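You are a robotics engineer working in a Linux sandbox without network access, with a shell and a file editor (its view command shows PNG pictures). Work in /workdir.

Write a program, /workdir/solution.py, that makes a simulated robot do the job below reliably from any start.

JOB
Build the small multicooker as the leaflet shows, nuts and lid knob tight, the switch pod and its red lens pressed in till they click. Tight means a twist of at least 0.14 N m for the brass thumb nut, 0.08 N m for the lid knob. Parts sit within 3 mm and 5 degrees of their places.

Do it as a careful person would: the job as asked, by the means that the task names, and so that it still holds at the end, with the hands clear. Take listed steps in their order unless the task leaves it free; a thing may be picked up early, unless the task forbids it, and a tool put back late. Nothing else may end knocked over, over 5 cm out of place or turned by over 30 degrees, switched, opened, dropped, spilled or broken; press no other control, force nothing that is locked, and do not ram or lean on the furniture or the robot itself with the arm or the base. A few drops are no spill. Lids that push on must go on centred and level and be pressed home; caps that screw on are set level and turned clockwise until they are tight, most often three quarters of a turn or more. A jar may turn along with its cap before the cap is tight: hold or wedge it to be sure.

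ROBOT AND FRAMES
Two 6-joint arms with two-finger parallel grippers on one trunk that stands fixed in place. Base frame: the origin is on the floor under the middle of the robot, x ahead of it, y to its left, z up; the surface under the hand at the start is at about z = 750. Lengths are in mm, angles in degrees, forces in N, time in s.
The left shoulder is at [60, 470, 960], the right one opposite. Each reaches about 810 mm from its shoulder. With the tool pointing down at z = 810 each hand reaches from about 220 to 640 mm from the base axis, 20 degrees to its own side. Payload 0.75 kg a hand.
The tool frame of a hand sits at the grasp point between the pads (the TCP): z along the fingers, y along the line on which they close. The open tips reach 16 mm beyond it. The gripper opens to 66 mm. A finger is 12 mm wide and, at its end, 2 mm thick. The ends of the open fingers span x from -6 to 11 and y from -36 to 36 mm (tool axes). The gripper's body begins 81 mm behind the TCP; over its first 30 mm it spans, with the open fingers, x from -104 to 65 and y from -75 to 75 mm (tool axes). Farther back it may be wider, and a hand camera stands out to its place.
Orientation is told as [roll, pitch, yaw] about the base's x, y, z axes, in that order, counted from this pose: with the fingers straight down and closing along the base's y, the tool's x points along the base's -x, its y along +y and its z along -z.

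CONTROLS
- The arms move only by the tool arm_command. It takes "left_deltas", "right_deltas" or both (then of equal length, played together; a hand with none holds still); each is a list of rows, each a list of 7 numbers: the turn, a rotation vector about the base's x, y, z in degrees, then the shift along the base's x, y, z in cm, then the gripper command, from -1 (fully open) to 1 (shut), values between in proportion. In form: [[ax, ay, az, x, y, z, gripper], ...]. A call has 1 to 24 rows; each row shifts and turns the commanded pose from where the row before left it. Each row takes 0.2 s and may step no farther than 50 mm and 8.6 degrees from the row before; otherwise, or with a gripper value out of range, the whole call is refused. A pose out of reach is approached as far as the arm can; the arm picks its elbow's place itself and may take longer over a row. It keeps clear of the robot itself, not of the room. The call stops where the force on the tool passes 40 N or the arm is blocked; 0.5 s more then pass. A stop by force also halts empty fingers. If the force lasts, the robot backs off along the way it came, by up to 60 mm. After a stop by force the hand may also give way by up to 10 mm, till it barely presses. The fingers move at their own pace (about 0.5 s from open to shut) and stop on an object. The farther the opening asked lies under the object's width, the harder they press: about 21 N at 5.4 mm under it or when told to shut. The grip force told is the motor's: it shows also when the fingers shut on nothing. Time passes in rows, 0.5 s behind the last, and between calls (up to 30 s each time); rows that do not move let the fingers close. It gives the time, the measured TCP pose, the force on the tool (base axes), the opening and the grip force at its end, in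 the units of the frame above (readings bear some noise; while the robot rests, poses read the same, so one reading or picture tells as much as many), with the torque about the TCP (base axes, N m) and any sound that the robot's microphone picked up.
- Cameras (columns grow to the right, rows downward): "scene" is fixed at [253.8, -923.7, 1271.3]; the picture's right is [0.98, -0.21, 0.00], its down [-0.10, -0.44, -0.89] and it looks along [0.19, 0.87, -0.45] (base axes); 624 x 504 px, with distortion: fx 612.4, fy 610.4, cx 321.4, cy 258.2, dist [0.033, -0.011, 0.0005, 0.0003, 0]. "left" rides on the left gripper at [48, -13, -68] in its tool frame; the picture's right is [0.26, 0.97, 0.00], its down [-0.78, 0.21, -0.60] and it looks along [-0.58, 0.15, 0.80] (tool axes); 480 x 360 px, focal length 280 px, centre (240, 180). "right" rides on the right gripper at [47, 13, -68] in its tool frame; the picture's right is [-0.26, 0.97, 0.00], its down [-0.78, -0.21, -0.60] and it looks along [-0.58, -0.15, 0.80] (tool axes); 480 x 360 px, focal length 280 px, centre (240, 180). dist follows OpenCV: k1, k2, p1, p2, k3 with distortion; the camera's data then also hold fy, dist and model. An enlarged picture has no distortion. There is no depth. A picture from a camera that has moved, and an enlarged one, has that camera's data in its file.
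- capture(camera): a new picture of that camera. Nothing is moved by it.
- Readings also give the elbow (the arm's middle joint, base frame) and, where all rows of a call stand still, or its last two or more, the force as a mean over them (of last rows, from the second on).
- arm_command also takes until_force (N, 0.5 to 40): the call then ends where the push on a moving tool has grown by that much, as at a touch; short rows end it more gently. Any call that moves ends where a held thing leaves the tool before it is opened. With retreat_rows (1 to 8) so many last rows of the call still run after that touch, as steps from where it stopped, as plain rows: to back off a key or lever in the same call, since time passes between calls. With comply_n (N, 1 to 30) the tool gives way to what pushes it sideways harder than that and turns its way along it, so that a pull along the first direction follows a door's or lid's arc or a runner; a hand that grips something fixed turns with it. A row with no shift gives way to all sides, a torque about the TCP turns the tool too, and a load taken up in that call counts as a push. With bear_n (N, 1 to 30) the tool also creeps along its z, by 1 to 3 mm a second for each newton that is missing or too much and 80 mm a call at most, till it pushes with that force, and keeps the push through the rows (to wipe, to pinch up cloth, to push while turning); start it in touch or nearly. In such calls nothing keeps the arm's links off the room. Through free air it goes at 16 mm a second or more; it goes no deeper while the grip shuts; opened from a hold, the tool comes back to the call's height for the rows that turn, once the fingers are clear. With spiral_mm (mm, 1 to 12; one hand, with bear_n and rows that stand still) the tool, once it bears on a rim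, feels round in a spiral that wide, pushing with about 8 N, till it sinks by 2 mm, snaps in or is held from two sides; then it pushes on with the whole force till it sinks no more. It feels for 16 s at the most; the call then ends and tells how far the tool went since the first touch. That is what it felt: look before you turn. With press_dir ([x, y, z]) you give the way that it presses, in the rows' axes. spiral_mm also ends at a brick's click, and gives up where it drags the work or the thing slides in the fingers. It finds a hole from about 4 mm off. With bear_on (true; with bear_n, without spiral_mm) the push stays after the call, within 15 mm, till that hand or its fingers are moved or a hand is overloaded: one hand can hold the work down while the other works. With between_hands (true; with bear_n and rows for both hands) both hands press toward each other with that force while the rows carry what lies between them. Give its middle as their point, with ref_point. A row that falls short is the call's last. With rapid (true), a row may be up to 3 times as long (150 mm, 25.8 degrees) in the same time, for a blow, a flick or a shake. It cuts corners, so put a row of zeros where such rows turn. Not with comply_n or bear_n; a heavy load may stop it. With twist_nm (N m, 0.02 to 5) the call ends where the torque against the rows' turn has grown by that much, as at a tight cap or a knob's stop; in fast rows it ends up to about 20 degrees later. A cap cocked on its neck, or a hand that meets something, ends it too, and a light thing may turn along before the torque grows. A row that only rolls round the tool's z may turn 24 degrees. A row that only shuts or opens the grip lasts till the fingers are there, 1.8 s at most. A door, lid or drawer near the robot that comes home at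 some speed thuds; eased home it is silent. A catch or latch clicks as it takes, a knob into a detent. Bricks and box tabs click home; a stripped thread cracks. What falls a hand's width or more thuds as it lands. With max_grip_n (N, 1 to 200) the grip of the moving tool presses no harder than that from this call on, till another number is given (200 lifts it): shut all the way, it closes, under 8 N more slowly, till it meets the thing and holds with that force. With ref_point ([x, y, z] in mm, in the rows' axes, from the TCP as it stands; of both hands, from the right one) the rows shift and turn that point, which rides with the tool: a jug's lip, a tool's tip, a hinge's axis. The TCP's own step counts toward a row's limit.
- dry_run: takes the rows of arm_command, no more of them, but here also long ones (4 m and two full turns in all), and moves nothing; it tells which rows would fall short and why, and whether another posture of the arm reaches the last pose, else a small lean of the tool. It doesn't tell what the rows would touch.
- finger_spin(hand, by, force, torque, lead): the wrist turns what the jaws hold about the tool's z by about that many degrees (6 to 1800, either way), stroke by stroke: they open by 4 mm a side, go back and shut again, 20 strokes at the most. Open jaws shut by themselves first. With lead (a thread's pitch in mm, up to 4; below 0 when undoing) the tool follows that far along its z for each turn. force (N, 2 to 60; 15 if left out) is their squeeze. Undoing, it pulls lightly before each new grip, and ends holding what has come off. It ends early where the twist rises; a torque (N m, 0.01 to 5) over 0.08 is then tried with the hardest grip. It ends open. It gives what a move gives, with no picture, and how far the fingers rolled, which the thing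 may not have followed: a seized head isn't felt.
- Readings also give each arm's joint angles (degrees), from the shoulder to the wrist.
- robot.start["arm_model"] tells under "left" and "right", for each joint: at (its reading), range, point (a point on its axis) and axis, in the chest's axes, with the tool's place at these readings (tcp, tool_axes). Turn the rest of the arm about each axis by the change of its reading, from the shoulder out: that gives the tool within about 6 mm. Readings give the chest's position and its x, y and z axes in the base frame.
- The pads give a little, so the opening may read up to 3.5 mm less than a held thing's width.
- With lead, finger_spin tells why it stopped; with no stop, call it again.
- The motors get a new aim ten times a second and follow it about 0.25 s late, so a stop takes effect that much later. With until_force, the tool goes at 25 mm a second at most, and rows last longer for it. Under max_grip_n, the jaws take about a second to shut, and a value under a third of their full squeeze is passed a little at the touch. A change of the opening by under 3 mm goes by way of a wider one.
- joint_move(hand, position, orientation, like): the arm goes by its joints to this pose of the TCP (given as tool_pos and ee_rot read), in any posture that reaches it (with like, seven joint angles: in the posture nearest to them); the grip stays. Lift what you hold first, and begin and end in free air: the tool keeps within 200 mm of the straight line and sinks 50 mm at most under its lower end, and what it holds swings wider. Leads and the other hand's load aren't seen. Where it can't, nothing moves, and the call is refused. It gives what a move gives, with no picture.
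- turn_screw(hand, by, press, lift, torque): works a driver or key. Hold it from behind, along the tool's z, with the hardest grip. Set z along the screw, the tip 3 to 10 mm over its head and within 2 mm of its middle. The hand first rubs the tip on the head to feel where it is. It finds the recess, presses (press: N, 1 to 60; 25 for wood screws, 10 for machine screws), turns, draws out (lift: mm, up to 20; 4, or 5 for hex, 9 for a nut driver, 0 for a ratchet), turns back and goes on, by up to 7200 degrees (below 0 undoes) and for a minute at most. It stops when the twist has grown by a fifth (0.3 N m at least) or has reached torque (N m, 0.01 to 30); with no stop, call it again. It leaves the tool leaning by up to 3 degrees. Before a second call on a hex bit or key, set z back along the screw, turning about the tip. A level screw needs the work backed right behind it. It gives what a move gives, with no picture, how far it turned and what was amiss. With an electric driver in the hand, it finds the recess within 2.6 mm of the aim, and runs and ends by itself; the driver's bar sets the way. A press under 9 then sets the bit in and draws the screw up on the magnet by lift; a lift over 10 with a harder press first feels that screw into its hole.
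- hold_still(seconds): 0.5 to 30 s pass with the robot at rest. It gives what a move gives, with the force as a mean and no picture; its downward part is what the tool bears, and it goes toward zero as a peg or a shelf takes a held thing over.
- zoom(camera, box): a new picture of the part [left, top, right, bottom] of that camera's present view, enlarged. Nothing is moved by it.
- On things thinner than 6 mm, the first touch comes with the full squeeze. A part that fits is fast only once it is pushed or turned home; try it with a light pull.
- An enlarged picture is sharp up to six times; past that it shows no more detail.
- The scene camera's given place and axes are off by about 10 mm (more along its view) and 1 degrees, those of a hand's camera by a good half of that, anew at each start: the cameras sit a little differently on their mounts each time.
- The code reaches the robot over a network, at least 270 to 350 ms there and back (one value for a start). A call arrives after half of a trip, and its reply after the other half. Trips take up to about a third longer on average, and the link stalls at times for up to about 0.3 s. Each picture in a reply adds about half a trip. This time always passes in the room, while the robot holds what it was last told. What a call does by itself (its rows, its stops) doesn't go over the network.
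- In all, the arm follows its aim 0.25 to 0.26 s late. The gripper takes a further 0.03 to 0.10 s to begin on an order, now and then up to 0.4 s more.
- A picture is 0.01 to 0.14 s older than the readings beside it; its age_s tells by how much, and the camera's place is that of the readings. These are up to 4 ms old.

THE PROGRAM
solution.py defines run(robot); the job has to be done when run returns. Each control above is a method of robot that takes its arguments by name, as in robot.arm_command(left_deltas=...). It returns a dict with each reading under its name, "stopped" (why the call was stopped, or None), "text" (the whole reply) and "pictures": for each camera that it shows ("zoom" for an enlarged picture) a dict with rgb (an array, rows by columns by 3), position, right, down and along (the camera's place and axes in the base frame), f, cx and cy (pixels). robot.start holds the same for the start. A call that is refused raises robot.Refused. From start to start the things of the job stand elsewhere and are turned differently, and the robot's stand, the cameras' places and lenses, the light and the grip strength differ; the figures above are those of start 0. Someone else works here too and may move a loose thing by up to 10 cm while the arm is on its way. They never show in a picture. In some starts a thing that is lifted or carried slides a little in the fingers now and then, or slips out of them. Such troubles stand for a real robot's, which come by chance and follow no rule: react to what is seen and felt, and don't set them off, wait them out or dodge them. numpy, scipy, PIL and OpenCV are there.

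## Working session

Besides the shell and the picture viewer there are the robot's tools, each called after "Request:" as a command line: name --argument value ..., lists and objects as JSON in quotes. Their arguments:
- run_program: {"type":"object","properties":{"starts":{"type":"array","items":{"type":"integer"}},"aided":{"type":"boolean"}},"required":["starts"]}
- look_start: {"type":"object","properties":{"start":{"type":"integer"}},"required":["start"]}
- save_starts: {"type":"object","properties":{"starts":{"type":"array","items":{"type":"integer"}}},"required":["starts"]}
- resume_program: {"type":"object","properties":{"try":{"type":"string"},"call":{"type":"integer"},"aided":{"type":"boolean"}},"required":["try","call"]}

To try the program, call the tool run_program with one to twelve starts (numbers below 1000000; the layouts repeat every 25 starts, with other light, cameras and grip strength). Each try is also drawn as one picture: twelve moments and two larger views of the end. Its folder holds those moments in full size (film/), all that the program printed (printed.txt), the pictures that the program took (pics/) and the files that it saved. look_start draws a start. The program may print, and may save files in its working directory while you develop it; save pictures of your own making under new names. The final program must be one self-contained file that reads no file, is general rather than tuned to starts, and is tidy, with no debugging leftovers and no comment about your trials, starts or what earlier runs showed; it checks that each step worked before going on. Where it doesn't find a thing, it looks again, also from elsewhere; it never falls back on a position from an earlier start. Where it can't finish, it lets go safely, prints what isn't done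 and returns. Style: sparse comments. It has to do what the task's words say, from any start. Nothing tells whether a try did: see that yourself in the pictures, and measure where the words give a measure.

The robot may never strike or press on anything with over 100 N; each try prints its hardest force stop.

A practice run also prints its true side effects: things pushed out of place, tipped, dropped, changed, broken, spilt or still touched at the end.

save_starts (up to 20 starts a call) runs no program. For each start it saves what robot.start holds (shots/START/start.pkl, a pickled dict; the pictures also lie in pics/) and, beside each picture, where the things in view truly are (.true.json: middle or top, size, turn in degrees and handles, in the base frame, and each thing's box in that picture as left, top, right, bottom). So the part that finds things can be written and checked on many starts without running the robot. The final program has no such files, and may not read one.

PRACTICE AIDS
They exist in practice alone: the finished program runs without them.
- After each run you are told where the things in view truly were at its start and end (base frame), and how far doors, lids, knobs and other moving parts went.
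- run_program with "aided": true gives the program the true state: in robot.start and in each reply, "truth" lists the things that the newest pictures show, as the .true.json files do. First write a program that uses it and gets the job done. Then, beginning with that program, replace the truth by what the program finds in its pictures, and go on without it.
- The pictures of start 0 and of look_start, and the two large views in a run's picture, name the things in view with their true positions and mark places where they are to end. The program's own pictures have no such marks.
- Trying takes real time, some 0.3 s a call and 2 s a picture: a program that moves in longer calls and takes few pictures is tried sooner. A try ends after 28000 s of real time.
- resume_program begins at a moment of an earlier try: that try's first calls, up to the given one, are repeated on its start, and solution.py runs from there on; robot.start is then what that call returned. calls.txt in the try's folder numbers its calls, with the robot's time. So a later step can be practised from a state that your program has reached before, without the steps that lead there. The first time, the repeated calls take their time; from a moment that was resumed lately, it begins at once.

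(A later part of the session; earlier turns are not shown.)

```bash
cd /workdir && cat src/a_geom.py src/b_calib.py src/c_solids.py
```

```text
"""Builds the small multicooker with two arms, guided by the hand cameras."""
import itertools

import cv2
import numpy as np
from scipy.spatial import ConvexHull
from scipy.spatial.transform import Rotation

MAT_Z, TABLE_Z = 762.0, 750.0
EX, EY, EZ = np.eye(3)


# ---------------------------------------------------------------- poses

def rot(axis, degrees):
    """Rotation matrices about x (0), y (1) or z (2), for one angle or an array of them."""
    a = np.radians(degrees)
    i, j = (axis + 1) % 3, (axis + 2) % 3
    R = np.zeros(np.shape(a) + (3, 3))
    R[..., axis, axis] = 1
    R[..., i, i] = R[..., j, j] = np.cos(a)
    R[..., j, i] = np.sin(a)
    R[..., i, j] = -np.sin(a)
    return R


def rotvec(degrees):
    return cv2.Rodrigues(np.radians(np.asarray(degrees, float)))[0]


def turn_of(R):
    return Rotation.from_matrix(R).as_rotvec(degrees=True)


def pose(p=(0, 0, 0), R=np.eye(3)):
    p = np.asarray(p, float)
    T = np.zeros(np.broadcast_shapes(p.shape[:-1], R.shape[:-2]) + (4, 4))
    T[..., :3, :3], T[..., :3, 3], T[..., 3, 3] = R, p, 1
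    return T


def inv(T):
    R = np.swapaxes(T[..., :3, :3], -1, -2)
    return pose(-(R @ T[..., :3, 3:])[..., 0], R)


def apply(T, points):
    return np.asarray(points, float) @ np.swapaxes(T[..., :3, :3], -1, -2) + (
        T[..., None, :3, 3] if T.ndim > 2 else T[:3, 3])


def shifted(T, offset):
    return pose(T[..., :3, 3] + offset, T[..., :3, :3])


def nudged(T, step, pivot=None):
    """T turned by step[:3] (degrees) about the pivot, then shifted by step[3:]."""
    pivot = T[:3, 3] if pivot is None else pivot
    R = rotvec(step[:3])
    return pose(R @ (T[:3, 3] - pivot) + pivot + step[3:], R @ T[:3, :3])


def gap(A, B):
    """The turn and the shift that lead from A to B."""
    return np.r_[turn_of(B[:3, :3] @ A[:3, :3].T), B[:3, 3] - A[:3, 3]]


def norm(v):
    return np.sqrt(np.einsum("...k,...k->...", v, v))


def unit(v):
    return v / np.maximum(norm(v), 1e-9)[..., None]


def wrap(degrees, period=360.0):
    return (degrees + period / 2) % period - period / 2


def heading(v):
    return np.degrees(np.arctan2(v[..., 1], v[..., 0]))


def tilt_of(T):
    return np.degrees(np.arccos(np.clip(T[..., 2, 2], -1, 1)))


def tool_axes(yaw, lean=0.0):
    """Fingers down, closing across the heading `yaw`, their tips leaning that way by `lean`."""
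    return rot(2, yaw) @ rot(1, 180.0 - np.asarray(lean, float))


# ---------------------------------------------------------------- kinematics

UPPER, UPPER_BEND, FORE, HAND = 305.94, 11.31, 300.0, 199.7
JOINT_LOW = np.array([-170, -100, 14, -170, 8, -172.0])
JOINT_HIGH = np.array([170, 69, 172, 170, 123, 172.0])


class Chain:
    """The six joints of one arm; the left one is the mirror image of the right."""

    def __init__(self, side, shoulder):
        self.side, self.shoulder = side, np.asarray(shoulder, float)

    def links(self, q):
        q = np.moveaxis(np.asarray(q, float), -1, 0)
        waist = rot(2, self.side * q[0])
        fore = waist @ rot(1, q[1] + q[2])
        elbow = self.shoulder + UPPER * (waist @ rot(1, q[1] + UPPER_BEND))[..., 2]
        wrist = elbow + FORE * fore[..., 2]
        rolled = fore @ rot(2, self.side * q[3])
        R = rolled @ rot(1, q[4]) @ rot(2, self.side * q[5])
        return waist, fore, rolled, elbow, wrist, pose(wrist + HAND * R[..., 2], R)

    def forward(self, q):
        return self.links(q)[-1]

    def inverse(self, T):
        """Joint angles for the tool poses T; an arm too short gets an elbow angle under its limit."""
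        R = T[..., :3, :3]
        d = T[..., :3, 3] - HAND * R[..., 2] - self.shoulder
        reach = norm(d)
        bend = np.arccos(np.clip((reach ** 2 - UPPER ** 2 - FORE ** 2) / (2 * UPPER * FORE), -1, 1))
        upper = np.arctan2(norm(d[..., :2]), d[..., 2]) - np.arctan2(FORE * np.sin(bend), UPPER + FORE * np.cos(bend))
        waist, lift, elbow = heading(d), np.degrees(upper) - UPPER_BEND, np.degrees(bend) + UPPER_BEND
        M = np.swapaxes(rot(2, waist) @ rot(1, lift + elbow), -1, -2) @ R
        roll, spin = heading(M[..., :, 2]), np.degrees(np.arctan2(M[..., 2, 1], -M[..., 2, 0]))
        return np.stack([self.side * waist, lift, elbow, self.side * roll, tilt_of(M), self.side * spin], -1)

    def jacobian(self, q, point):
        """Turn (degrees) and shift of `point` (mm) per degree of each joint, and the joints' load."""
        waist, fore, rolled, elbow, wrist, T = self.links(q)
        axes = np.array([self.side * EZ, waist[:, 1], waist[:, 1], self.side * fore[:, 2], rolled[:, 1],
                         self.side * T[:3, 2]])
        pivots = np.array([self.shoulder, self.shoulder, elbow, wrist, wrist, wrist])
        masses = [(0.8, (self.shoulder + elbow) / 2, 2), (0.8, (elbow + wrist) / 2, 3), (0.9, wrist + 80 * T[:3, 2], 6)]
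        load = sum(-0.00981 * m * (np.arange(6) < n) * np.sum(np.cross(c - pivots, EZ) * axes, 1) for m, c, n in masses)
        return np.c_[axes, np.radians(np.cross(axes, point - pivots))].T, load


# ---------------------------------------------------------------- pictures and self-calibration

GRID = 50.0
MOUNTS = {"left": pose([47.5, -12.6, -68.4], rot(2, 75.17) @ rot(0, -36.66)),
          "right": pose([47.1, 12.4, -67.1], rot(2, 104.83) @ rot(0, -36.66))}


def sample(image, uv):
    """Bilinear values of the image at picture coordinates of any shape."""
    flat = np.asarray(uv, np.float32).reshape(-1, 2) - 0.5
    count, width = len(flat), 4096
    if count == 0:
        return np.zeros(np.shape(uv)[:-1] + image.shape[2:], np.float32)
    if count > width:
        flat = np.r_[flat, np.zeros((-count % width, 2), np.float32)]
    out = cv2.remap(image, flat.reshape(-1, min(count, width), 2), None, cv2.INTER_LINEAR,
                    borderMode=cv2.BORDER_REPLICATE)
    return out.reshape((-1,) + image.shape[2:])[:count].reshape(np.shape(uv)[:-1] + image.shape[2:])


def blur(image, sigma):
    return cv2.GaussianBlur(image, (0, 0), sigma)


def mat_pixels(rgb):
    r, g, b = np.moveaxis(np.log(blur(rgb, 1.0) + 4), -1, 0)
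    return (b - r > 0.22) & (b - g > 0.08) & (g - r > 0.06) & (b > 3.8)


def grid_marks(rgb):
    """Points on the faint lines of the mat, and the lines' directions there."""
    mat = cv2.erode(mat_pixels(rgb).astype(np.uint8), np.ones((9, 9), np.uint8), borderValue=0) > 0
    if mat.sum() < 1500:
        return np.zeros((0, 2)), np.zeros((0, 2))
    gy, gx = np.gradient(blur(np.log(rgb.sum(2) + 20), 1.4))
    gxy, gxx = np.gradient(gx)
    gyy = np.gradient(gy, axis=0)
    a, b = blur((gyy - gxx) / 2, 1.2), blur(-gxy, 1.2)
    angle = 0.5 * np.arctan2(b, a)
    nx, ny = np.cos(angle), np.sin(angle)
    ridge = -(gxx * nx * nx + 2 * gxy * nx * ny + gyy * ny * ny)
    floor = max(2.5 * np.percentile(np.abs(ridge[mat]), 60), 4e-4)
    rows, cols = np.nonzero(mat & (ridge > floor) & (np.hypot(a, b) > 0.3 * ridge))
    at, across = np.c_[cols, rows] + 0.5, np.c_[nx[rows, cols], ny[rows, cols]]
    mid, low, high = ridge[rows, cols], sample(ridge, at - across), sample(ridge, at + across)
    peak = (mid > low) & (mid >= high)
    at = at[peak] + across[peak] * (0.5 * (low - high)[peak] / (low - 2 * mid + high)[peak])[:, None]
    return at, across[peak][:, ::-1] * [-1, 1]


def fit_grid(rays, line_rays, f, camera, spread, lines_at):
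    """Fits the camera's pose to the mat's grid, given the covariance `spread` of the guess `camera`.

    Returns the step from the guess, the information that the grid holds about it and the count of
    points that agree, or None. The shift is known only up to whole squares.
    """
    def hits(T, directions):
        w = directions @ T[:3, :3].T
        depth = (MAT_Z - T[2, 3]) / np.minimum(w[:, 2], -1e-3)
        return w * depth[:, None], depth

    def errors(step):
        T = nudged(camera, step)
        arm, depth = hits(T, rays)
        off = wrap((arm + T[:3, 3])[index, axis] - lines_at[axis], GRID)
        slope = np.eye(3)[axis] - np.outer(arm[index, axis] / arm[:, 2], EZ)
        scale = f / depth / norm(slope)
        return off, scale, np.c_[np.radians(np.cross(arm, slope)), slope] * scale[:, None]

    arm, depth = hits(camera, rays)
    course = heading(hits(camera, line_rays)[0] - arm)
    loose = np.sqrt(np.diag(spread)[:3]).max() > 0.8
    keep = (np.abs(wrap(course, 90)) < (16 if loose else 10)) & (depth < 450)
    rays, axis = rays[keep], (np.abs(wrap(course[keep], 180)) < 45).astype(int)
    index = np.arange(len(rays))
    if min(np.sum(axis == 0), np.sum(axis == 1)) < 25:
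        return None
    prior, best = np.linalg.inv(spread), None
    prior[3:5], prior[:, 3:5] = 0, 0
    prior[:3, :3] = np.linalg.inv(spread[:3, :3])
    prior[:3, 5], prior[5, :3], prior[5, 5] = 0, 0, 1 / spread[5, 5]
    for turn in itertools.product(*[(0, -4, 4) if loose else (0,)] * 3):
        step = np.r_[turn, 0, 0, 0.0]
        phase = np.exp(2j * np.pi * errors(step)[0] / GRID)
        step[3:5] = [-np.angle(phase[axis == k].sum()) * GRID / (2 * np.pi) for k in (0, 1)]
        for width in (12, 8, 6, 4, 3, 2, 1.5, 1, 0.7, 0.5, 0.4, 0.4):
            off, scale, J = errors(step)
            weight = 0.25 / (width ** 2 + (off * scale) ** 2) / (1 + (off * scale / (4 * width)) ** 4)
            info = J.T @ (J * weight[:, None])
            step -= np.linalg.solve(info + prior + 1e-6 * np.eye(6), J.T @ (weight * off * scale) + prior @ step)
        agree = np.abs(off * scale) < 0.8
        if min(agree[axis == 0].sum(), agree[axis == 1].sum()) > 20 and (best is None or agree.sum() > best[2]):
            best = step, info, int(agree.sum())
    return best if best and best[2] > max(70, 0.35 * len(rays)) else None


class Calibration:
    """Learns, from the grid, how far the joints and cameras of both arms truly lie from their readings.

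    Each arm has six joint offsets, four sags under load and five mount errors; the last two
    values tell where the grid's lines lie.
    """
    PRIOR = np.diag(np.square([0.7, 0.6, 0.6, 2.5, 2.5, 3, 0.1, 0.2, 0.5, 0.5, 0.6, 0.6, 5, 5, 5] * 2 + [40, 40]))
    SLOP = np.diag(np.square([0.17, 0.17, 0.12, 0.6, 0.6, 0.6]))

    def __init__(self, chains):
        self.chains = chains
        self.x, self.P = np.zeros(32), self.PRIOR

    @staticmethod
    def span(hand):
        return slice(0, 15) if hand == "left" else slice(15, 30)

    def joint_errors(self, hand, q):
        x = self.x[self.span(hand)]
        return x[:6] + np.r_[0, x[6:10], 0] * self.chains[hand].jacobian(q, np.zeros(3))[1]

    def mount(self, hand):
        x = self.x[self.span(hand)]
        return nudged(MOUNTS[hand], np.r_[x[10:12], 0, x[12:]])

    def tool(self, hand, q):
        return self.chains[hand].forward(q + self.joint_errors(hand, q))

    def camera(self, hand, q):
        """The camera's pose at the readings q, and how it depends on the values learnt."""
        tool = self.tool(hand, q)
        camera = tool @ self.mount(hand)
        J, load = self.chains[hand].jacobian(q + self.joint_errors(hand, q), camera[:3, 3])
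        H = np.zeros((6, 32))
        H[:, self.span(hand)] = np.c_[J, (J * load)[:, 1:5], np.kron(np.eye(2), tool[:3, :3])[:, [0, 1, 3, 4, 5]]]
        H[3, 30] = H[4, 31] = -1
        return camera, H

    def measure(self, hand, q, picture, slop):
        """The pose that the grid gives the camera, up to whole squares, and its covariance."""
        camera, H = self.camera(hand, q)
        at, along = grid_marks(picture["rgb"].astype(np.float32))
        rays, line_rays = (np.c_[(uv - [picture["cx"], picture["cy"]]) / picture["f"], np.ones(len(uv))]
                           for uv in (at, at + along))
        fit = fit_grid(rays, line_rays, picture["f"], camera, H @ self.P @ H.T + slop, self.x[30:])
        if fit is None:
            return None
        return (shifted(nudged(camera, fit[0]), np.r_[-self.x[30:], 0]),
                np.linalg.inv(fit[1] + np.diag([0.04] * 3 + [1e-3] * 3)))

    def options(self, hand, q, measured, noise):
        """For each way to count the squares: its cost, the camera's pose and what it would teach."""
        camera, H = self.camera(hand, q)
        step = gap(camera, shifted(measured, np.r_[self.x[30:], 0]))
        step[3:5] = wrap(step[3:5], GRID)
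        gate = np.linalg.inv(H @ self.P @ H.T + noise)
        gain = self.P @ H.T @ gate
        steps = [step + np.r_[0, 0, 0, i, j, 0] * GRID for i in (-1, 0, 1) for j in (-1, 0, 1)]
        return sorted(((s @ gate @ s, s, self.x + gain @ s, self.P - gain @ H @ self.P) for s in steps),
                      key=lambda option: option[0])

    def begin(self, shots):
        """Calibrates from the first pictures (hand, readings, picture), trying how their squares may count."""
        self.x, self.P = np.zeros(32), self.PRIOR
        seen = [(hand, q) + fit for hand, q, picture in shots for fit in [self.measure(hand, q, picture, self.SLOP)] if fit]
        beam = [(0.0, self.x, self.P, [])]
        for hand, q, measured, noise in sorted(seen, key=lambda s: np.trace(s[3])):
            grown = [(cost + 40, x, P, used) for cost, x, P, used in beam]
            for cost, self.x, self.P, used in beam:
                grown += [(cost + c, x, P, used + [(hand, q, measured, noise)])
                          for c, _, x, P in self.options(hand, q, measured, noise + 3 * self.SLOP)[:4]]
            beam = sorted(grown, key=lambda b: b[0])[:30]
        _, self.x, _, used = beam[0]
        for _ in range(3):
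            info = np.linalg.inv(self.PRIOR)
            pull = -info @ self.x
            for hand, q, measured, noise in used:
                H, weight = self.camera(hand, q)[1], np.linalg.inv(noise + self.SLOP)
                info += H.T @ weight @ H
                pull += H.T @ weight @ self.options(hand, q, measured, noise + self.SLOP)[0][1]
            self.P = np.linalg.inv(info)
            self.x = self.x + self.P @ pull
        self.P = self.P - self.P[:, 30:] @ np.linalg.solve(self.P[30:, 30:], self.P[30:])
        return {hand: sum(u[0] == hand for u in used) for hand in self.chains}

    def locate(self, hand, q, picture, learn):
        """The true pose of the camera that took the picture, or None where too little grid shows."""
        slop = self.SLOP * (1 if learn else 6)
        fit = self.measure(hand, q, picture, slop)
        if fit is None:
            return None
        camera, H = self.camera(hand, q)
        spread = H @ self.P @ H.T + slop
        cost, step, x, P = self.options(hand, q, fit[0], fit[1] + slop)[0]
        if cost > 80:
            return None
        if learn and cost < 30:
            self.x, self.P = x, P
        return nudged(camera, spread @ np.linalg.solve(spread + fit[1], step))


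# ---------------------------------------------------------------- solids

def ring_points(radius, z, count):
    a = np.radians((np.arange(count) + 0.5) * 360 / count)
    return np.c_[radius * np.cos(a), radius * np.sin(a), np.full(count, z)]


class Turned:
    """A piece with the cross-section `profile` (radius, height; anticlockwise) about an upright axis.

    A corner given with a third number is rounded by that radius.
    """

    def __init__(self, colour, profile, at=(0, 0), creases=True):
        self.colour, self.at = colour, np.r_[at, 0.0]
        corners, sharp = [], []
        for before, corner, after in zip(profile[-1:] + profile[:-1], profile, profile[1:] + profile[:1]):
            p = np.array(corner[:2], float)
            a, b = unit(np.array(before[:2]) - p), unit(np.array(after[:2]) - p)
            if len(corner) == 3:
                corners += [p + corner[2] * a, p + 0.29 * corner[2] * (a + b), p + corner[2] * b]
                sharp += [False, creases, False]
            else:
                corners.append(p)
                sharp.append(creases and a @ b > -0.85)
        self.start = np.array(corners)
        self.run = np.roll(self.start, -1, 0) - self.start
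        self.normal = unit(self.run[:, ::-1] * [1, -1])
        self.faces = 2 * self.start[:, 0] + self.run[:, 0] > 0
        low, high, radius = self.start[:, 1].min(), self.start[:, 1].max(), self.start[:, 0].max()
        self.centre, self.radius = self.at + EZ * (low + high) / 2, np.hypot(radius, (high - low) / 2)
        self.spacing = np.clip(radius / 6, 0.8, 4)
        edges, skin = [], []
        for k, (r, z) in enumerate(self.start):
            if r > 0:
                count = int(2 * np.pi * r / self.spacing) + 4
                out = ring_points(1, 0, count)
                sides = [out * n[0] + EZ * n[1] for n in self.normal[[k - 1, k]]]
                edges.append(np.c_[self.at + ring_points(r, z, count), np.cross(EZ, out) * 2 * np.pi * r / count,
                                   sides[0], sides[1], np.full(count, sharp[k])])
            for r, z in self.stations(k, 2 * self.spacing) if self.faces[k] and norm(self.run[k]) > 1.5 else ():
                count = int(np.pi * r / self.spacing) + 3
                skin.append(np.c_[self.at + ring_points(r, z, count),
                                  ring_points(self.normal[k, 0], self.normal[k, 1], count)])
        self.edges, self.skin = np.vstack(edges), np.vstack(skin)
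        self.flanks = np.array([np.r_[p, self.run[k] / len(ps), self.normal[k]] for k in np.nonzero(self.faces)[0]
                                for ps in [self.stations(k, self.spacing)] for p in ps if self.normal[k, 0] > 0.1])

    def stations(self, k, spacing):
        count = int(norm(self.run[k]) / spacing) + 1
        return self.start[k] + self.run[k] * ((np.arange(count) + 0.5) / count)[:, None]

    def limbs(self, eye):
        """Where the sight grazes the curved faces: points, their runs and normals."""
        e = eye - self.at
        r, z, dr, dz, nr, nz = np.tile(self.flanks.T, 2)
        cosine = (r + (z - e[2]) * nz / nr) / max(np.hypot(e[0], e[1]), 1e-6)
        a = np.arctan2(e[1], e[0]) + np.repeat([1, -1], len(self.flanks)) * np.arccos(np.clip(cosine, -1, 1))
        c, s = np.cos(a), np.sin(a)
        return np.array([r * c + self.at[0], r * s + self.at[1], z, dr * c, dr * s, dz, nr * c, nr * s, nz]).T[np.abs(cosine) < 1]

    def blocks(self, points, eye):
        p, d = (points - self.at)[:, None], (eye - points)[:, None]
        (r0, z0), (dr, dz) = self.start[self.faces].T, self.run[self.faces].T
        dz = np.where(np.abs(dz) < 0.01, 0.01, dz)
        u, v = r0 + (p[..., 2] - z0) * dr / dz, d[..., 2] * dr / dz
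        a = np.sum(d[..., :2] ** 2, -1) - v * v
        b = np.sum(d[..., :2] * p[..., :2], -1) - u * v
        square = b * b - a * (np.sum(p[..., :2] ** 2, -1) - u * u)
        t = (-b + np.array([1, -1])[:, None, None] * np.sqrt(np.abs(square))) / (a + 1e-12)
        share = (p[..., 2] + t * d[..., 2] - z0) / dz
        return np.any((square > 0) & (t > 0) & (t < 1) & (share >= 0) & (share <= 1), axis=(0, 2))

    def distance(self, points):
        p = points - self.at
        r, z = norm(p[:, :2])[:, None] - self.start[:, 0], p[:, 2:] - self.start[:, 1]
        dr, dz = self.run.T
        t = np.clip((r * dr + z * dz) / (dr * dr + dz * dz + 1e-9), 0, 1)
        nearest = np.sqrt(((r - t * dr) ** 2 + (z - t * dz) ** 2)[:, self.faces].min(1))
        crossings = ((z < 0) != (z < dz)) & (r < dr * z / np.where(dz == 0, 1, dz))
        return np.where(crossings.sum(1) % 2, -nearest, nearest)


class Block:
    """A convex piece with flat sides, given by its corners."""

    def __init__(self, colour, corners, creases=True):
        self.colour, self.corners = colour, np.asarray(corners, float)
        hull = ConvexHull(self.corners)
        self.planes = np.unique(hull.equations.round(5), axis=0)
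        self.low, self.high = self.corners.min(0), self.corners.max(0)
        self.centre, self.radius = (self.low + self.high) / 2, norm(self.high - self.low) / 2
        spacing = np.clip(self.radius / 12, 1, 2.5)
        edges, skin = [], []
        for k, (face, others) in enumerate(zip(hull.simplices, hull.neighbors)):
            normal, ends = hull.equations[k, :3], self.corners[face]
            for i, other in enumerate(others):
                a, b, beside = ends[i - 1], ends[i - 2], hull.equations[other, :3]
                count = int(norm(b - a) / spacing) + 1
                if other > k and normal @ beside < 0.9999:
                    edges += [np.r_[a + (b - a) * (j + 0.5) / count, (b - a) / count, normal, beside,
                                    creases and normal @ beside < 0.85] for j in range(count)]
            count = int(norm(np.cross(ends[1] - ends[0], ends[2] - ends[0])) / (10 * spacing ** 2) + 0.7)
            for j in range(count):
                u, v = np.sqrt((j + 0.5) / count), (0.5 + 0.618 * j) % 1
                skin.append(np.r_[np.array([1 - u, u * v, u * (1 - v)]) @ ends, normal])
        self.edges, self.skin = np.array(edges), np.reshape(skin, (-1, 6))

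    def limbs(self, eye):
        return np.zeros((0, 9))

    def blocks(self, points, eye):
        height = points @ self.planes[:, :3].T + self.planes[:, 3]
        rate = (eye - points) @ self.planes[:, :3].T + 1e-12
        t = -height / rate
        return np.where(rate < 0, t, 0).max(1).clip(0) < np.where(rate > 0, t, 1).min(1).clip(None, 1)

    def distance(self, points):
        outside = norm(np.maximum(np.maximum(self.low - points, points - self.high), 0))
        height = (points @ self.planes[:, :3].T + self.planes[:, 3]).max(1)
        return np.where(outside > 0, np.maximum(outside, height), height)


def box(colour, xs, ys, zs, turn=0.0, creases=True):
    return Block(colour, np.array(list(itertools.product(xs, ys, zs))) @ rot(2, turn).T, creases)


def walls(colour, xs, ys, zs, thickness):
    """The four walls of an open box with these outer measures."""
    inner = (ys[0] + thickness, ys[1] - thickness)
    return [box(colour, (xs[0], xs[0] + thickness), ys, zs), box(colour, (xs[1] - thickness, xs[1]), ys, zs),
            box(colour, xs, (ys[0], inner[0]), zs), box(colour, xs, (inner[1], ys[1]), zs)]


class Shape:
    """A rigid union of pieces."""

    def __init__(self, *pieces):
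        self.pieces = pieces
        edges = np.vstack([p.edges for p in pieces])
        self.points = np.vstack([edges[:, :3]] + [p.skin[:, :3] for p in pieces])
        self.centre = (self.points.min(0) + self.points.max(0)) / 2
        self.radius = norm(self.points - self.centre).max()
        signs = np.array([(1, 1), (1, -1), (-1, 1)])
        free = np.array([self.distance(edges[:, :3] + 0.15 * (a * edges[:, 6:9] + b * edges[:, 9:12])) > 0
                         for a, b in signs])
        sharp = edges[:, 12] > 0
        edges[sharp, 6:12] *= np.repeat(signs[free.argmax(0)], 3, 1)[sharp]
        self.edges = np.c_[edges, free.sum(0) - 2][np.where(sharp, free.sum(0) % 2 == 1, free[0])]
        self.skin = np.vstack([p.skin for p in pieces])
        self.colours = np.concatenate([np.full(len(p.skin), p.colour) for p in pieces])

    def distance(self, points, within=np.inf):
        """Signed distances of the points; those over `within` may be told as that."""
        found = np.zeros(len(points)) + within
        for piece in self.pieces:
            near = np.nonzero(norm(points - piece.centre) < piece.radius + within)[0]
            if len(near):
                found[near] = np.minimum(found[near], piece.distance(points[near]))
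        return found

    def blocks(self, points, eye):
        """Which of the points this shape hides from the eye."""
        hidden, sight = np.zeros(len(points), bool), unit(points - eye)
        for piece in self.pieces:
            along = sight @ (piece.centre - eye)
            near = np.nonzero(~hidden & (np.sum((piece.centre - eye) ** 2) - along ** 2 < piece.radius ** 2))[0]
            if len(near):
                hidden[near] = piece.blocks(points[near], eye)
        return hidden

    def lines(self, eye, up=EZ, most=500):
        """The edges and limbs that show from the eye.

        Each has a point, its run, a point just off the surface and, for a crease, the way in which
        it gets brighter: faces that look upward are the lighter ones.
        """
        e = self.edges
        facing = [np.sum((eye - e[:, :3]) * e[:, k:k + 3], 1) > 0 for k in (6, 9)]
        apart = e[:, 6:9] - e[:, 9:12]
        lighter = apart * (e[:, 13] * (apart @ up) * facing[0] * facing[1])[:, None]
        found = np.c_[e[:, :6], unit(e[:, 6:9] + e[:, 9:12]), lighter][(facing[0] != facing[1]) | (facing[0] & (e[:, 12] > 0))]
        found = np.vstack([found] + [np.c_[limbs, 0 * limbs[:, :3]] for p in self.pieces for limbs in [p.limbs(eye)]])
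        stride = len(found) // most + 1
        found = found[::stride] * np.repeat([1, stride, 1, 1], 3)
        found[:, 6:9] = found[:, :3] + 0.25 * found[:, 6:9]
        return found[~self.blocks(found[:, 6:9], eye)]
```

```bash
cd /workdir && cat src/d_view.py src/e_rig.py
```

```text
# ---------------------------------------------------------------- fitting shapes to pictures

BLUE, WOOD, BRASS, RED, PINK, GREEN, PALE, STEEL, DARK, TABLE = range(10)
# For each colour, against the mat's: log(r/g), log(b/g) and log(g), then their spreads.
TINTS = np.array([
    (0, 0, -0.2, 0.035, 0.035, 0.4), (0.38, -0.48, 0, 0.07, 0.11, 0.5), (0.4, -0.95, 0, 0.13, 0.24, 0.7),
    (1.1, -0.24, -0.6, 0.25, 0.14, 0.6), (0.56, -0.11, -0.3, 0.15, 0.06, 0.7), (-0.1, -0.28, 0.1, 0.11, 0.06, 0.7),
    (0.21, -0.22, 0.4, 0.05, 0.045, 0.5), (0.19, -0.18, 0.1, 0.045, 0.035, 0.7), (0.24, -0.2, -0.8, 0.08, 0.06, 0.45),
    (0.275, -0.265, 0, 0.025, 0.028, 0.2)], np.float32)


class View:
    """A picture and the pose of its camera; `white` is the mat's colour as that camera sees it."""

    def __init__(self, picture, camera, white=None):
        self.rgb, self.camera, self.back, self.white = picture["rgb"], camera, inv(camera), white
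        self.f, self.middle = picture["f"], np.array([picture["cx"], picture["cy"]])
        smooth = blur(self.rgb.astype(np.float32), 0.8)
        self.gy, self.gx = np.gradient(smooth, axis=(0, 1))
        self.faint = 1.2 + 0.012 * blur(smooth.mean(2), 2.0)
        self.free = cv2.copyMakeBorder(np.ones(np.array(self.faint.shape) - 6, np.uint8), 3, 3, 3, 3, cv2.BORDER_CONSTANT)
        self.fields, self.colours = {}, None

    def cover(self, points, mask=None):
        """Marks the outline of the points as hidden."""
        hull = cv2.convexHull(np.clip(self.project(points) - 0.5, -2e4, 2e4).round().astype(np.int32))
        cv2.fillConvexPoly(self.free if mask is None else mask, hull, 0)

    def likeness(self, colour, uv):
        """How much more the picture looks like this colour at these places than like the mat or the table."""
        if self.colours is None:
            r, g, b = np.moveaxis(np.log(cv2.pyrDown(self.rgb) + np.float32(4)) - np.float32(self.white), -1, 0)
            odds = [np.exp(-0.5 * sum(((v - t[k]) / t[k + 3]) ** 2 for k, v in enumerate((r - g, b - g, g)))) for t in TINTS]
            self.colours = [(255 * o / (o + (k != BLUE) * 2 * (odds[BLUE] + odds[TABLE]) + 0.06)).astype(np.uint8)
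                            for k, o in enumerate(odds)]
        return sample(self.colours[colour], uv / 2 + 0.25) / 255.0

    def project(self, points):
        p = apply(self.back, points)
        return p[..., :2] * (self.f / np.maximum(p[..., 2:], 1.0)) + self.middle

    def rays(self, uv):
        return np.concatenate([(uv - self.middle) / self.f, np.ones(uv.shape[:-1] + (1,))], -1) @ self.camera[:3, :3].T

    def on_plane(self, uv, z):
        d = self.rays(uv)
        return self.camera[:3, 3] + d * ((z - self.camera[2, 3]) / np.minimum(d[..., 2], -1e-3))[..., None]

    def frames(self, uv):
        return sample(self.free, uv) > 0

    def shows(self, points, others=()):
        shown = self.frames(self.project(points))
        sight = points[shown] - self.camera[:3, 3]
        far, sight = norm(sight).max(initial=0), unit(sight)
        for shape, T in others:
            centre = apply(T, shape.centre) - self.camera[:3, 3]
            if centre @ centre - min((sight @ centre).max(initial=0), far) ** 2 > shape.radius ** 2 + max(norm(centre) - far, 0) * far * 2:
                continue
            back = inv(T)
            eye, index = apply(back, self.camera[:3, 3]), np.nonzero(shown)[0]
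            shown[index] = ~shape.blocks(apply(back, points[index]), eye)
        return shown

    def lines(self, shape, T, others=(), most=500):
        """Those of the shape's lines, in its own frame, that this picture shows."""
        found = shape.lines(apply(inv(T), self.camera[:3, 3]), T[2, :3], most)
        return found[self.shows(apply(T, found[:, 6:9]), others)]

    def scale(self, point):
        return self.f / max((point - self.camera[:3, 3]) @ self.camera[:3, 2], 20.0)

    def field(self, level):
        """Harmonics of the edges' directions, spread over about 2 ** level pixels."""
        if level not in self.fields:
            a, b = np.sum(self.gx ** 2 - self.gy ** 2, 2), np.sum(2 * self.gx * self.gy, 2)
            size, angle = np.hypot(a, b), np.arctan2(b, a)
            rows, cols = np.indices(size.shape)
            at, across = np.dstack([cols, rows]) + 0.5, np.dstack([np.cos(angle / 2), np.sin(angle / 2)])
            crest = (size >= sample(size, at + across)) & (size >= sample(size, at - across))
            strength = crest * size / (size + (2 * self.faint) ** 2)
            waves = np.dstack([wave(k * angle) * strength for k in (1, 2) for wave in (np.cos, np.sin)])
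            for k in range(5):
                waves = cv2.pyrDown(waves) if k > 1 else waves.astype(np.float32)
                self.fields[k] = blur(waves, (1.0, 2.0, 1.9, 1.9, 1.9)[k]) * (1.25 * 2 ** k)
        return self.fields[level]

    def support(self, lines, T, offsets, level):
        """For T shifted by each offset, the length of the lines that lies on edges; and their whole length."""
        points = apply(T, lines[:, :3])
        run = self.project(points + lines[:, 3:6] @ T[:3, :3].T) - self.project(points)
        angle, length = 2 * np.arctan2(run[:, 0], -run[:, 1]), norm(run)
        p = np.float32(apply(self.back, points)) + np.float32(offsets @ self.camera[:3, :3])[:, None]
        uv = p[..., :2] * (np.float32(self.f) / np.maximum(p[..., 2:], 1)) + np.float32(self.middle)
        waves = sample(self.field(level), (uv - 0.5) / 2 ** max(level - 1, 0) + 0.5)
        agree = np.einsum("onk,kn->on", waves, np.float32([wave(k * angle) for k in (1, 2) for wave in (np.cos, np.sin)]))
        return np.minimum(agree, 1) @ length, length.sum()

    def probe(self, lines, T, pivot, reach):
        """Looks across the lines for edges: the edges' offsets and strengths, how the lines move with T, their lengths."""
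        points = apply(T, lines[:, :3])
        uv = self.project(points)
        run = self.project(apply(T, lines[:, :3] + lines[:, 3:6])) - uv
        across = unit(run)[:, ::-1] * [1, -1]
        steps = np.arange(-np.ceil(reach) - 1, np.ceil(reach) + 1.1, 0.7)
        at = uv[:, None] + steps[:, None] * across[:, None]
        gx, gy, (nx, ny) = sample(self.gx, at), sample(self.gy, at), across.T[:, :, None, None]
        rise = gx * nx + gy * ny
        size, askew = norm(rise), norm(gx * ny - gy * nx)
        lighter = np.sign(np.sum((self.project(apply(T, lines[:, :3] + lines[:, 9:])) - uv) * across, 1))
        contrary = (rise[:, 1:-1].sum(2) * (lighter * (norm(lines[:, 9:]) > 0.5))[:, None]) < 0
        low, mid, high = size[:, :-2], size[:, 1:-1], size[:, 2:]
        crest = (mid > low) & (mid >= high) & (askew[:, 1:-1] < 0.5 * mid)
        offsets = steps[1:-1] + 0.35 * (low - high) / np.minimum(low - 2 * mid + high, -1e-6) * crest
        strength = crest * mid / sample(self.faint, uv)[:, None]
        strength = np.where(contrary, np.minimum(0.2 * strength, 0.7), strength)
        best = np.argsort(-strength, 1)[:, :5]
        local = apply(self.back, points)
        slope = np.c_[across, -np.sum(across * local[:, :2], 1) / local[:, 2]] * (self.f / local[:, 2:]) @ self.camera[:3, :3].T
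        return (np.take_along_axis(offsets, best, 1), np.take_along_axis(strength, best, 1),
                np.c_[np.radians(np.cross(points - pivot, slope)), slope], norm(run))


class Fit:
    """A pose found for a shape, its covariance, the share of its lines that lie on edges and their length in pixels."""

    def __init__(self, T, spread, share, length):
        self.T, self.spread, self.share, self.length = T, spread, share, length


def refine(shape, views, T, guess, spread, others=(), reach=1.5):
    """Draws the pose T onto the edges within `reach` mm, held by the covariance `spread` about `guess`."""
    prior, info, share, length = np.linalg.inv(spread), np.zeros((6, 6)), 0.0, 0.0
    for wide in (reach, reach / 2, 0.0):
        parts = []
        for view in views:
            lines, scale = view.lines(shape, T, others), view.scale(apply(T, shape.centre))
            if len(lines) > 3:
                floor = np.hypot(0.55, 0.1 * scale)
                width = min(max(0.6 * wide * scale, floor), 12)
                parts.append(view.probe(lines, T, T[:3, 3], 2.5 * width) + (np.tile([width, floor], (len(lines), 1)),))
        if not parts:
            return Fit(T, spread, 0.0, 0.0)
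        offsets, strength, J, lengths, widths = (np.concatenate(p) for p in zip(*parts))
        clear = strength ** 2 / (strength ** 2 + 2)
        appeal = clear * np.sqrt(strength / (strength.max(1, keepdims=True) + 1e-6))
        weight = np.minimum(lengths / (6 * widths[:, 1]), 1)
        step, off = np.zeros(6), gap(guess, T)
        for shrink in (1, 1, 0.8, 0.6, 0.5, 0.5):
            width = np.maximum(widths[:, 0] * shrink, widths[:, 1])
            miss = offsets - (J @ step)[:, None]
            near = np.exp(-0.5 * (miss / width[:, None]) ** 2)
            belief = appeal * near / (np.sum(appeal * near, 1, keepdims=True) + 0.15) * (weight / width ** 2)[:, None]
            info = J.T @ (J * belief.sum(1)[:, None])
            step += np.linalg.solve(info + prior, J.T @ np.sum(belief * miss, 1) - prior @ (off + step))
        T = nudged(T, step)
        hit = np.max(clear * np.exp(-0.25 * (miss / widths[:, 1:]) ** 2), 1)
        share, length = np.sum(hit * lengths) / lengths.sum(), lengths.sum()
    return Fit(T, np.linalg.inv(info + prior), share, length)


def spread_of(turn, shift, R=np.eye(3)):
    """A pose's covariance from its turns and shifts about and along the axes R."""
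    axes = np.kron(np.eye(2), R)
    return axes @ np.diag(np.square(np.r_[np.broadcast_to(turn, 3), np.broadcast_to(shift, 3)])) @ axes.T


# ---------------------------------------------------------------- the arms

PLAY = np.array([0.26, 0.6, 0.33, 0.02, 0.05, 0.25])
SLACK = np.array([0.05, 0.1, 0.1, 0.15, 0.3, 0.2])
SAG = np.array([0, 0.17, 0.06, 0, 0, 0])
FULL_OPEN = 66.0


class Hand:
    """One arm. Poses given to it and told by it are true ones, not readings.

    `aim` is where the joints would come to rest but for their friction, which acts like play.
    """

    def __init__(self, rig, name):
        self.rig, self.name = rig, name
        self.chain = rig.cal.chains[name]
        self.read(rig.robot.start)
        self.aim = self.q
        self.drift = np.eye(4)
        self.width = FULL_OPEN
        self.held = self.hold = None

    def read(self, reply):
        roll, pitch, yaw = reply[self.name + "_ee_rot"]
        told = pose(reply[self.name + "_tool_pos"], rot(2, yaw) @ rot(1, pitch) @ rot(0, roll) @ rot(1, 180))
        angles = np.delete(reply[self.name + "_joint angles"], 2)
        T, trust = self.chain.forward(angles), np.array([1, 1, 1, 0.1, 0.1, 0.1])
        J = self.chain.jacobian(angles, T[:3, 3])[0]
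        self.q = angles + np.linalg.solve(J.T * trust @ J + np.eye(6), J.T * trust @ gap(T, told))
        self.opening = reply[self.name + "_opening"]
        self.force = np.array(reply.get(self.name + "_mean force", reply[self.name + "_contact_force"]))

    def tool_at(self, q):
        return self.drift @ self.chain.forward(q + self.rig.cal.joint_errors(self.name, q.reshape(-1, 6)[-1]))

    @property
    def tool(self):
        return self.tool_at(self.q)

    @property
    def camera(self):
        return self.tool @ self.rig.cal.mount(self.name)

    def readings_for(self, T):
        """The joint readings at which the tool truly has the poses T."""
        q = self.chain.inverse(inv(self.drift) @ T)
        return q - self.rig.cal.joint_errors(self.name, q.reshape(-1, 6)[-1])

    def reaches(self, T, spare=0.0):
        q = self.readings_for(T)
        return np.all((q > JOINT_LOW + spare) & (q < JOINT_HIGH - spare), axis=-1)

    def track(self, goal, start=None, step=45.0, straight=False):
        """Joint readings, one for each row, from `start` to the true pose `goal`."""
        q0 = self.q if start is None else start
        share = np.linspace(0, 1, 25)[:, None]
        if straight:
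            origin = self.tool_at(q0)
            whole = gap(origin, goal) * share
            turns = Rotation.from_rotvec(whole[:, :3], degrees=True).as_matrix()
            way = self.readings_for(pose(origin[:3, 3] + whole[:, 3:], turns @ origin[:3, :3]))
            way += (1 - share) * (q0 - way[0])
        else:
            way = q0 + share * (self.readings_for(goal) - q0)
        poses = self.chain.forward(way)
        turns = Rotation.from_matrix(poses[1:, :3, :3] @ np.swapaxes(poses[:-1, :3, :3], 1, 2)).magnitude()
        cost = np.maximum(norm(np.diff(poses[:, :3, 3], axis=0)) / step, np.degrees(turns) / min(7.2, 1 + step / 3))
        cost = np.r_[0, np.cumsum(cost + 1e-6)]
        marks = np.linspace(0, cost[-1], int(np.ceil(cost[-1])) + 1)[1:]
        return np.stack([np.interp(marks, cost, way[:, j]) for j in range(6)], -1)

    def steadied(self, way, point):
        """The way with those of the big joints at rest that would hardly turn; the others keep `point` on course."""
        still = np.r_[np.abs(way - self.q).max(0)[:3] < [0.13, 0.2, 0.12], [False] * 3]
        J = self.chain.jacobian(way[-1], point)[0] * np.array([0.8, 0.8, 0.8, 1, 1, 0.6])[:, None]
        skipped = (way - self.q) * still
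        return way - skipped + skipped @ (np.linalg.pinv(J * ~still) @ J).T

    def command(self, aim):
        return self.chain.forward(aim - SAG * self.chain.jacobian(aim, EZ)[1])

    def rows_for(self, way):
        """Rows that lead the joints along `way`, each joint's play being taken up as it turns."""
        aim, at, rows = self.aim, self.q, []
        last = self.command(aim)
        for q in way:
            moved = np.abs(q - at) > 0.03
            aim, at = np.where(moved, q + PLAY * np.sign(q - at), aim), np.where(moved, q, at)
            step = gap(last, self.command(aim))
            parts = int(max(norm(step[:3]) / 8.5, norm(step[3:]) / 49.5)) + 1
            rows += [self.row(step / parts)] * parts
            last = nudged(last, step)
        return rows, aim, at

    def row(self, step=np.zeros(6)):
        return [float(v) for v in (*step[:3], *step[3:] / 10, 1 - 2 * self.width / FULL_OPEN)]


class Rig:
    """The robot: moves the hands and takes pictures."""

    def __init__(self, robot):
        self.robot = robot
        model = robot.start["arm_model"]
        chest = np.round(robot.start["chest position"])
        self.cal = Calibration({name: Chain(side, chest + model[name]["point"][1])
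                                for name, side in (("left", -1), ("right", 1))})
        self.hands = [Hand(self, name) for name in ("left", "right")]
        self.reply = robot.start

    def take(self, reply):
        self.reply = reply
        for hand in self.hands:
            if hand.name + "_tool_pos" in reply:
                hand.read(reply)
        return reply

    def send(self, rows, **options):
        """Plays the rows of each hand; returns why that was cut short, or None."""
        count = max(len(r) for r in rows.values())
        rows = {hand: r + [hand.row()] * (count - len(r)) for hand, r in rows.items()}
        for first in range(0, count, 24):
            self.take(self.robot.arm_command(**{hand.name + "_deltas": r[first:first + 24] for hand, r in rows.items()},
                                             **options))
            if self.reply["stopped"]:
                for hand in rows:
                    hand.aim = hand.q
                return self.reply["stopped"]
        return None

    def follow(self, ways, rest=1, touching=False, **options):
        """Leads each hand along its joint readings; unless it may be touching something, learns from where it ends."""
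        plans = {hand: hand.rows_for(way) for hand, way in ways.items()}
        stopped = self.send({hand: plan[0] + [hand.row()] * rest for hand, plan in plans.items()}, **options)
        for hand, (_, aim, at) in plans.items():
            if not stopped:
                learnt = aim + np.array([0.7, 0.7, 0.7, 0.4, 0.4, 0.4]) * (hand.q - at) * (aim != hand.aim)
                hand.aim = aim if touching else np.clip(learnt, hand.q - PLAY - SLACK, hand.q + PLAY + SLACK)
        return stopped

    def line(self, hand, goal, step=12.0, point=None, **options):
        way = hand.track(goal, step=step, straight=True)
        return self.follow({hand: hand.steadied(way, apply(goal, 12 * EZ) if point is None else point)}, **options)

    def set_fingers(self, hand, width, **options):
        hand.width = float(np.clip(width, 0, FULL_OPEN))
        return self.send({hand: [hand.row()]}, **options)

    def shoot(self, hand, box=None):
        if box is None:
            return self.take(self.robot.capture(camera=hand.name))["pictures"][hand.name]
        return self.take(self.robot.zoom(camera=hand.name, box=[float(v) for v in box]))["pictures"]["zoom"]

    def locate(self, hand, picture, learn=True):
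        """Corrects the hand's pose by the grid in the picture; tells whether that could be done."""
        camera = self.cal.locate(hand.name, hand.q, picture, learn)
        if camera is not None:
            hand.drift = camera @ inv(self.cal.camera(hand.name, hand.q)[0])
        return camera is not None
```

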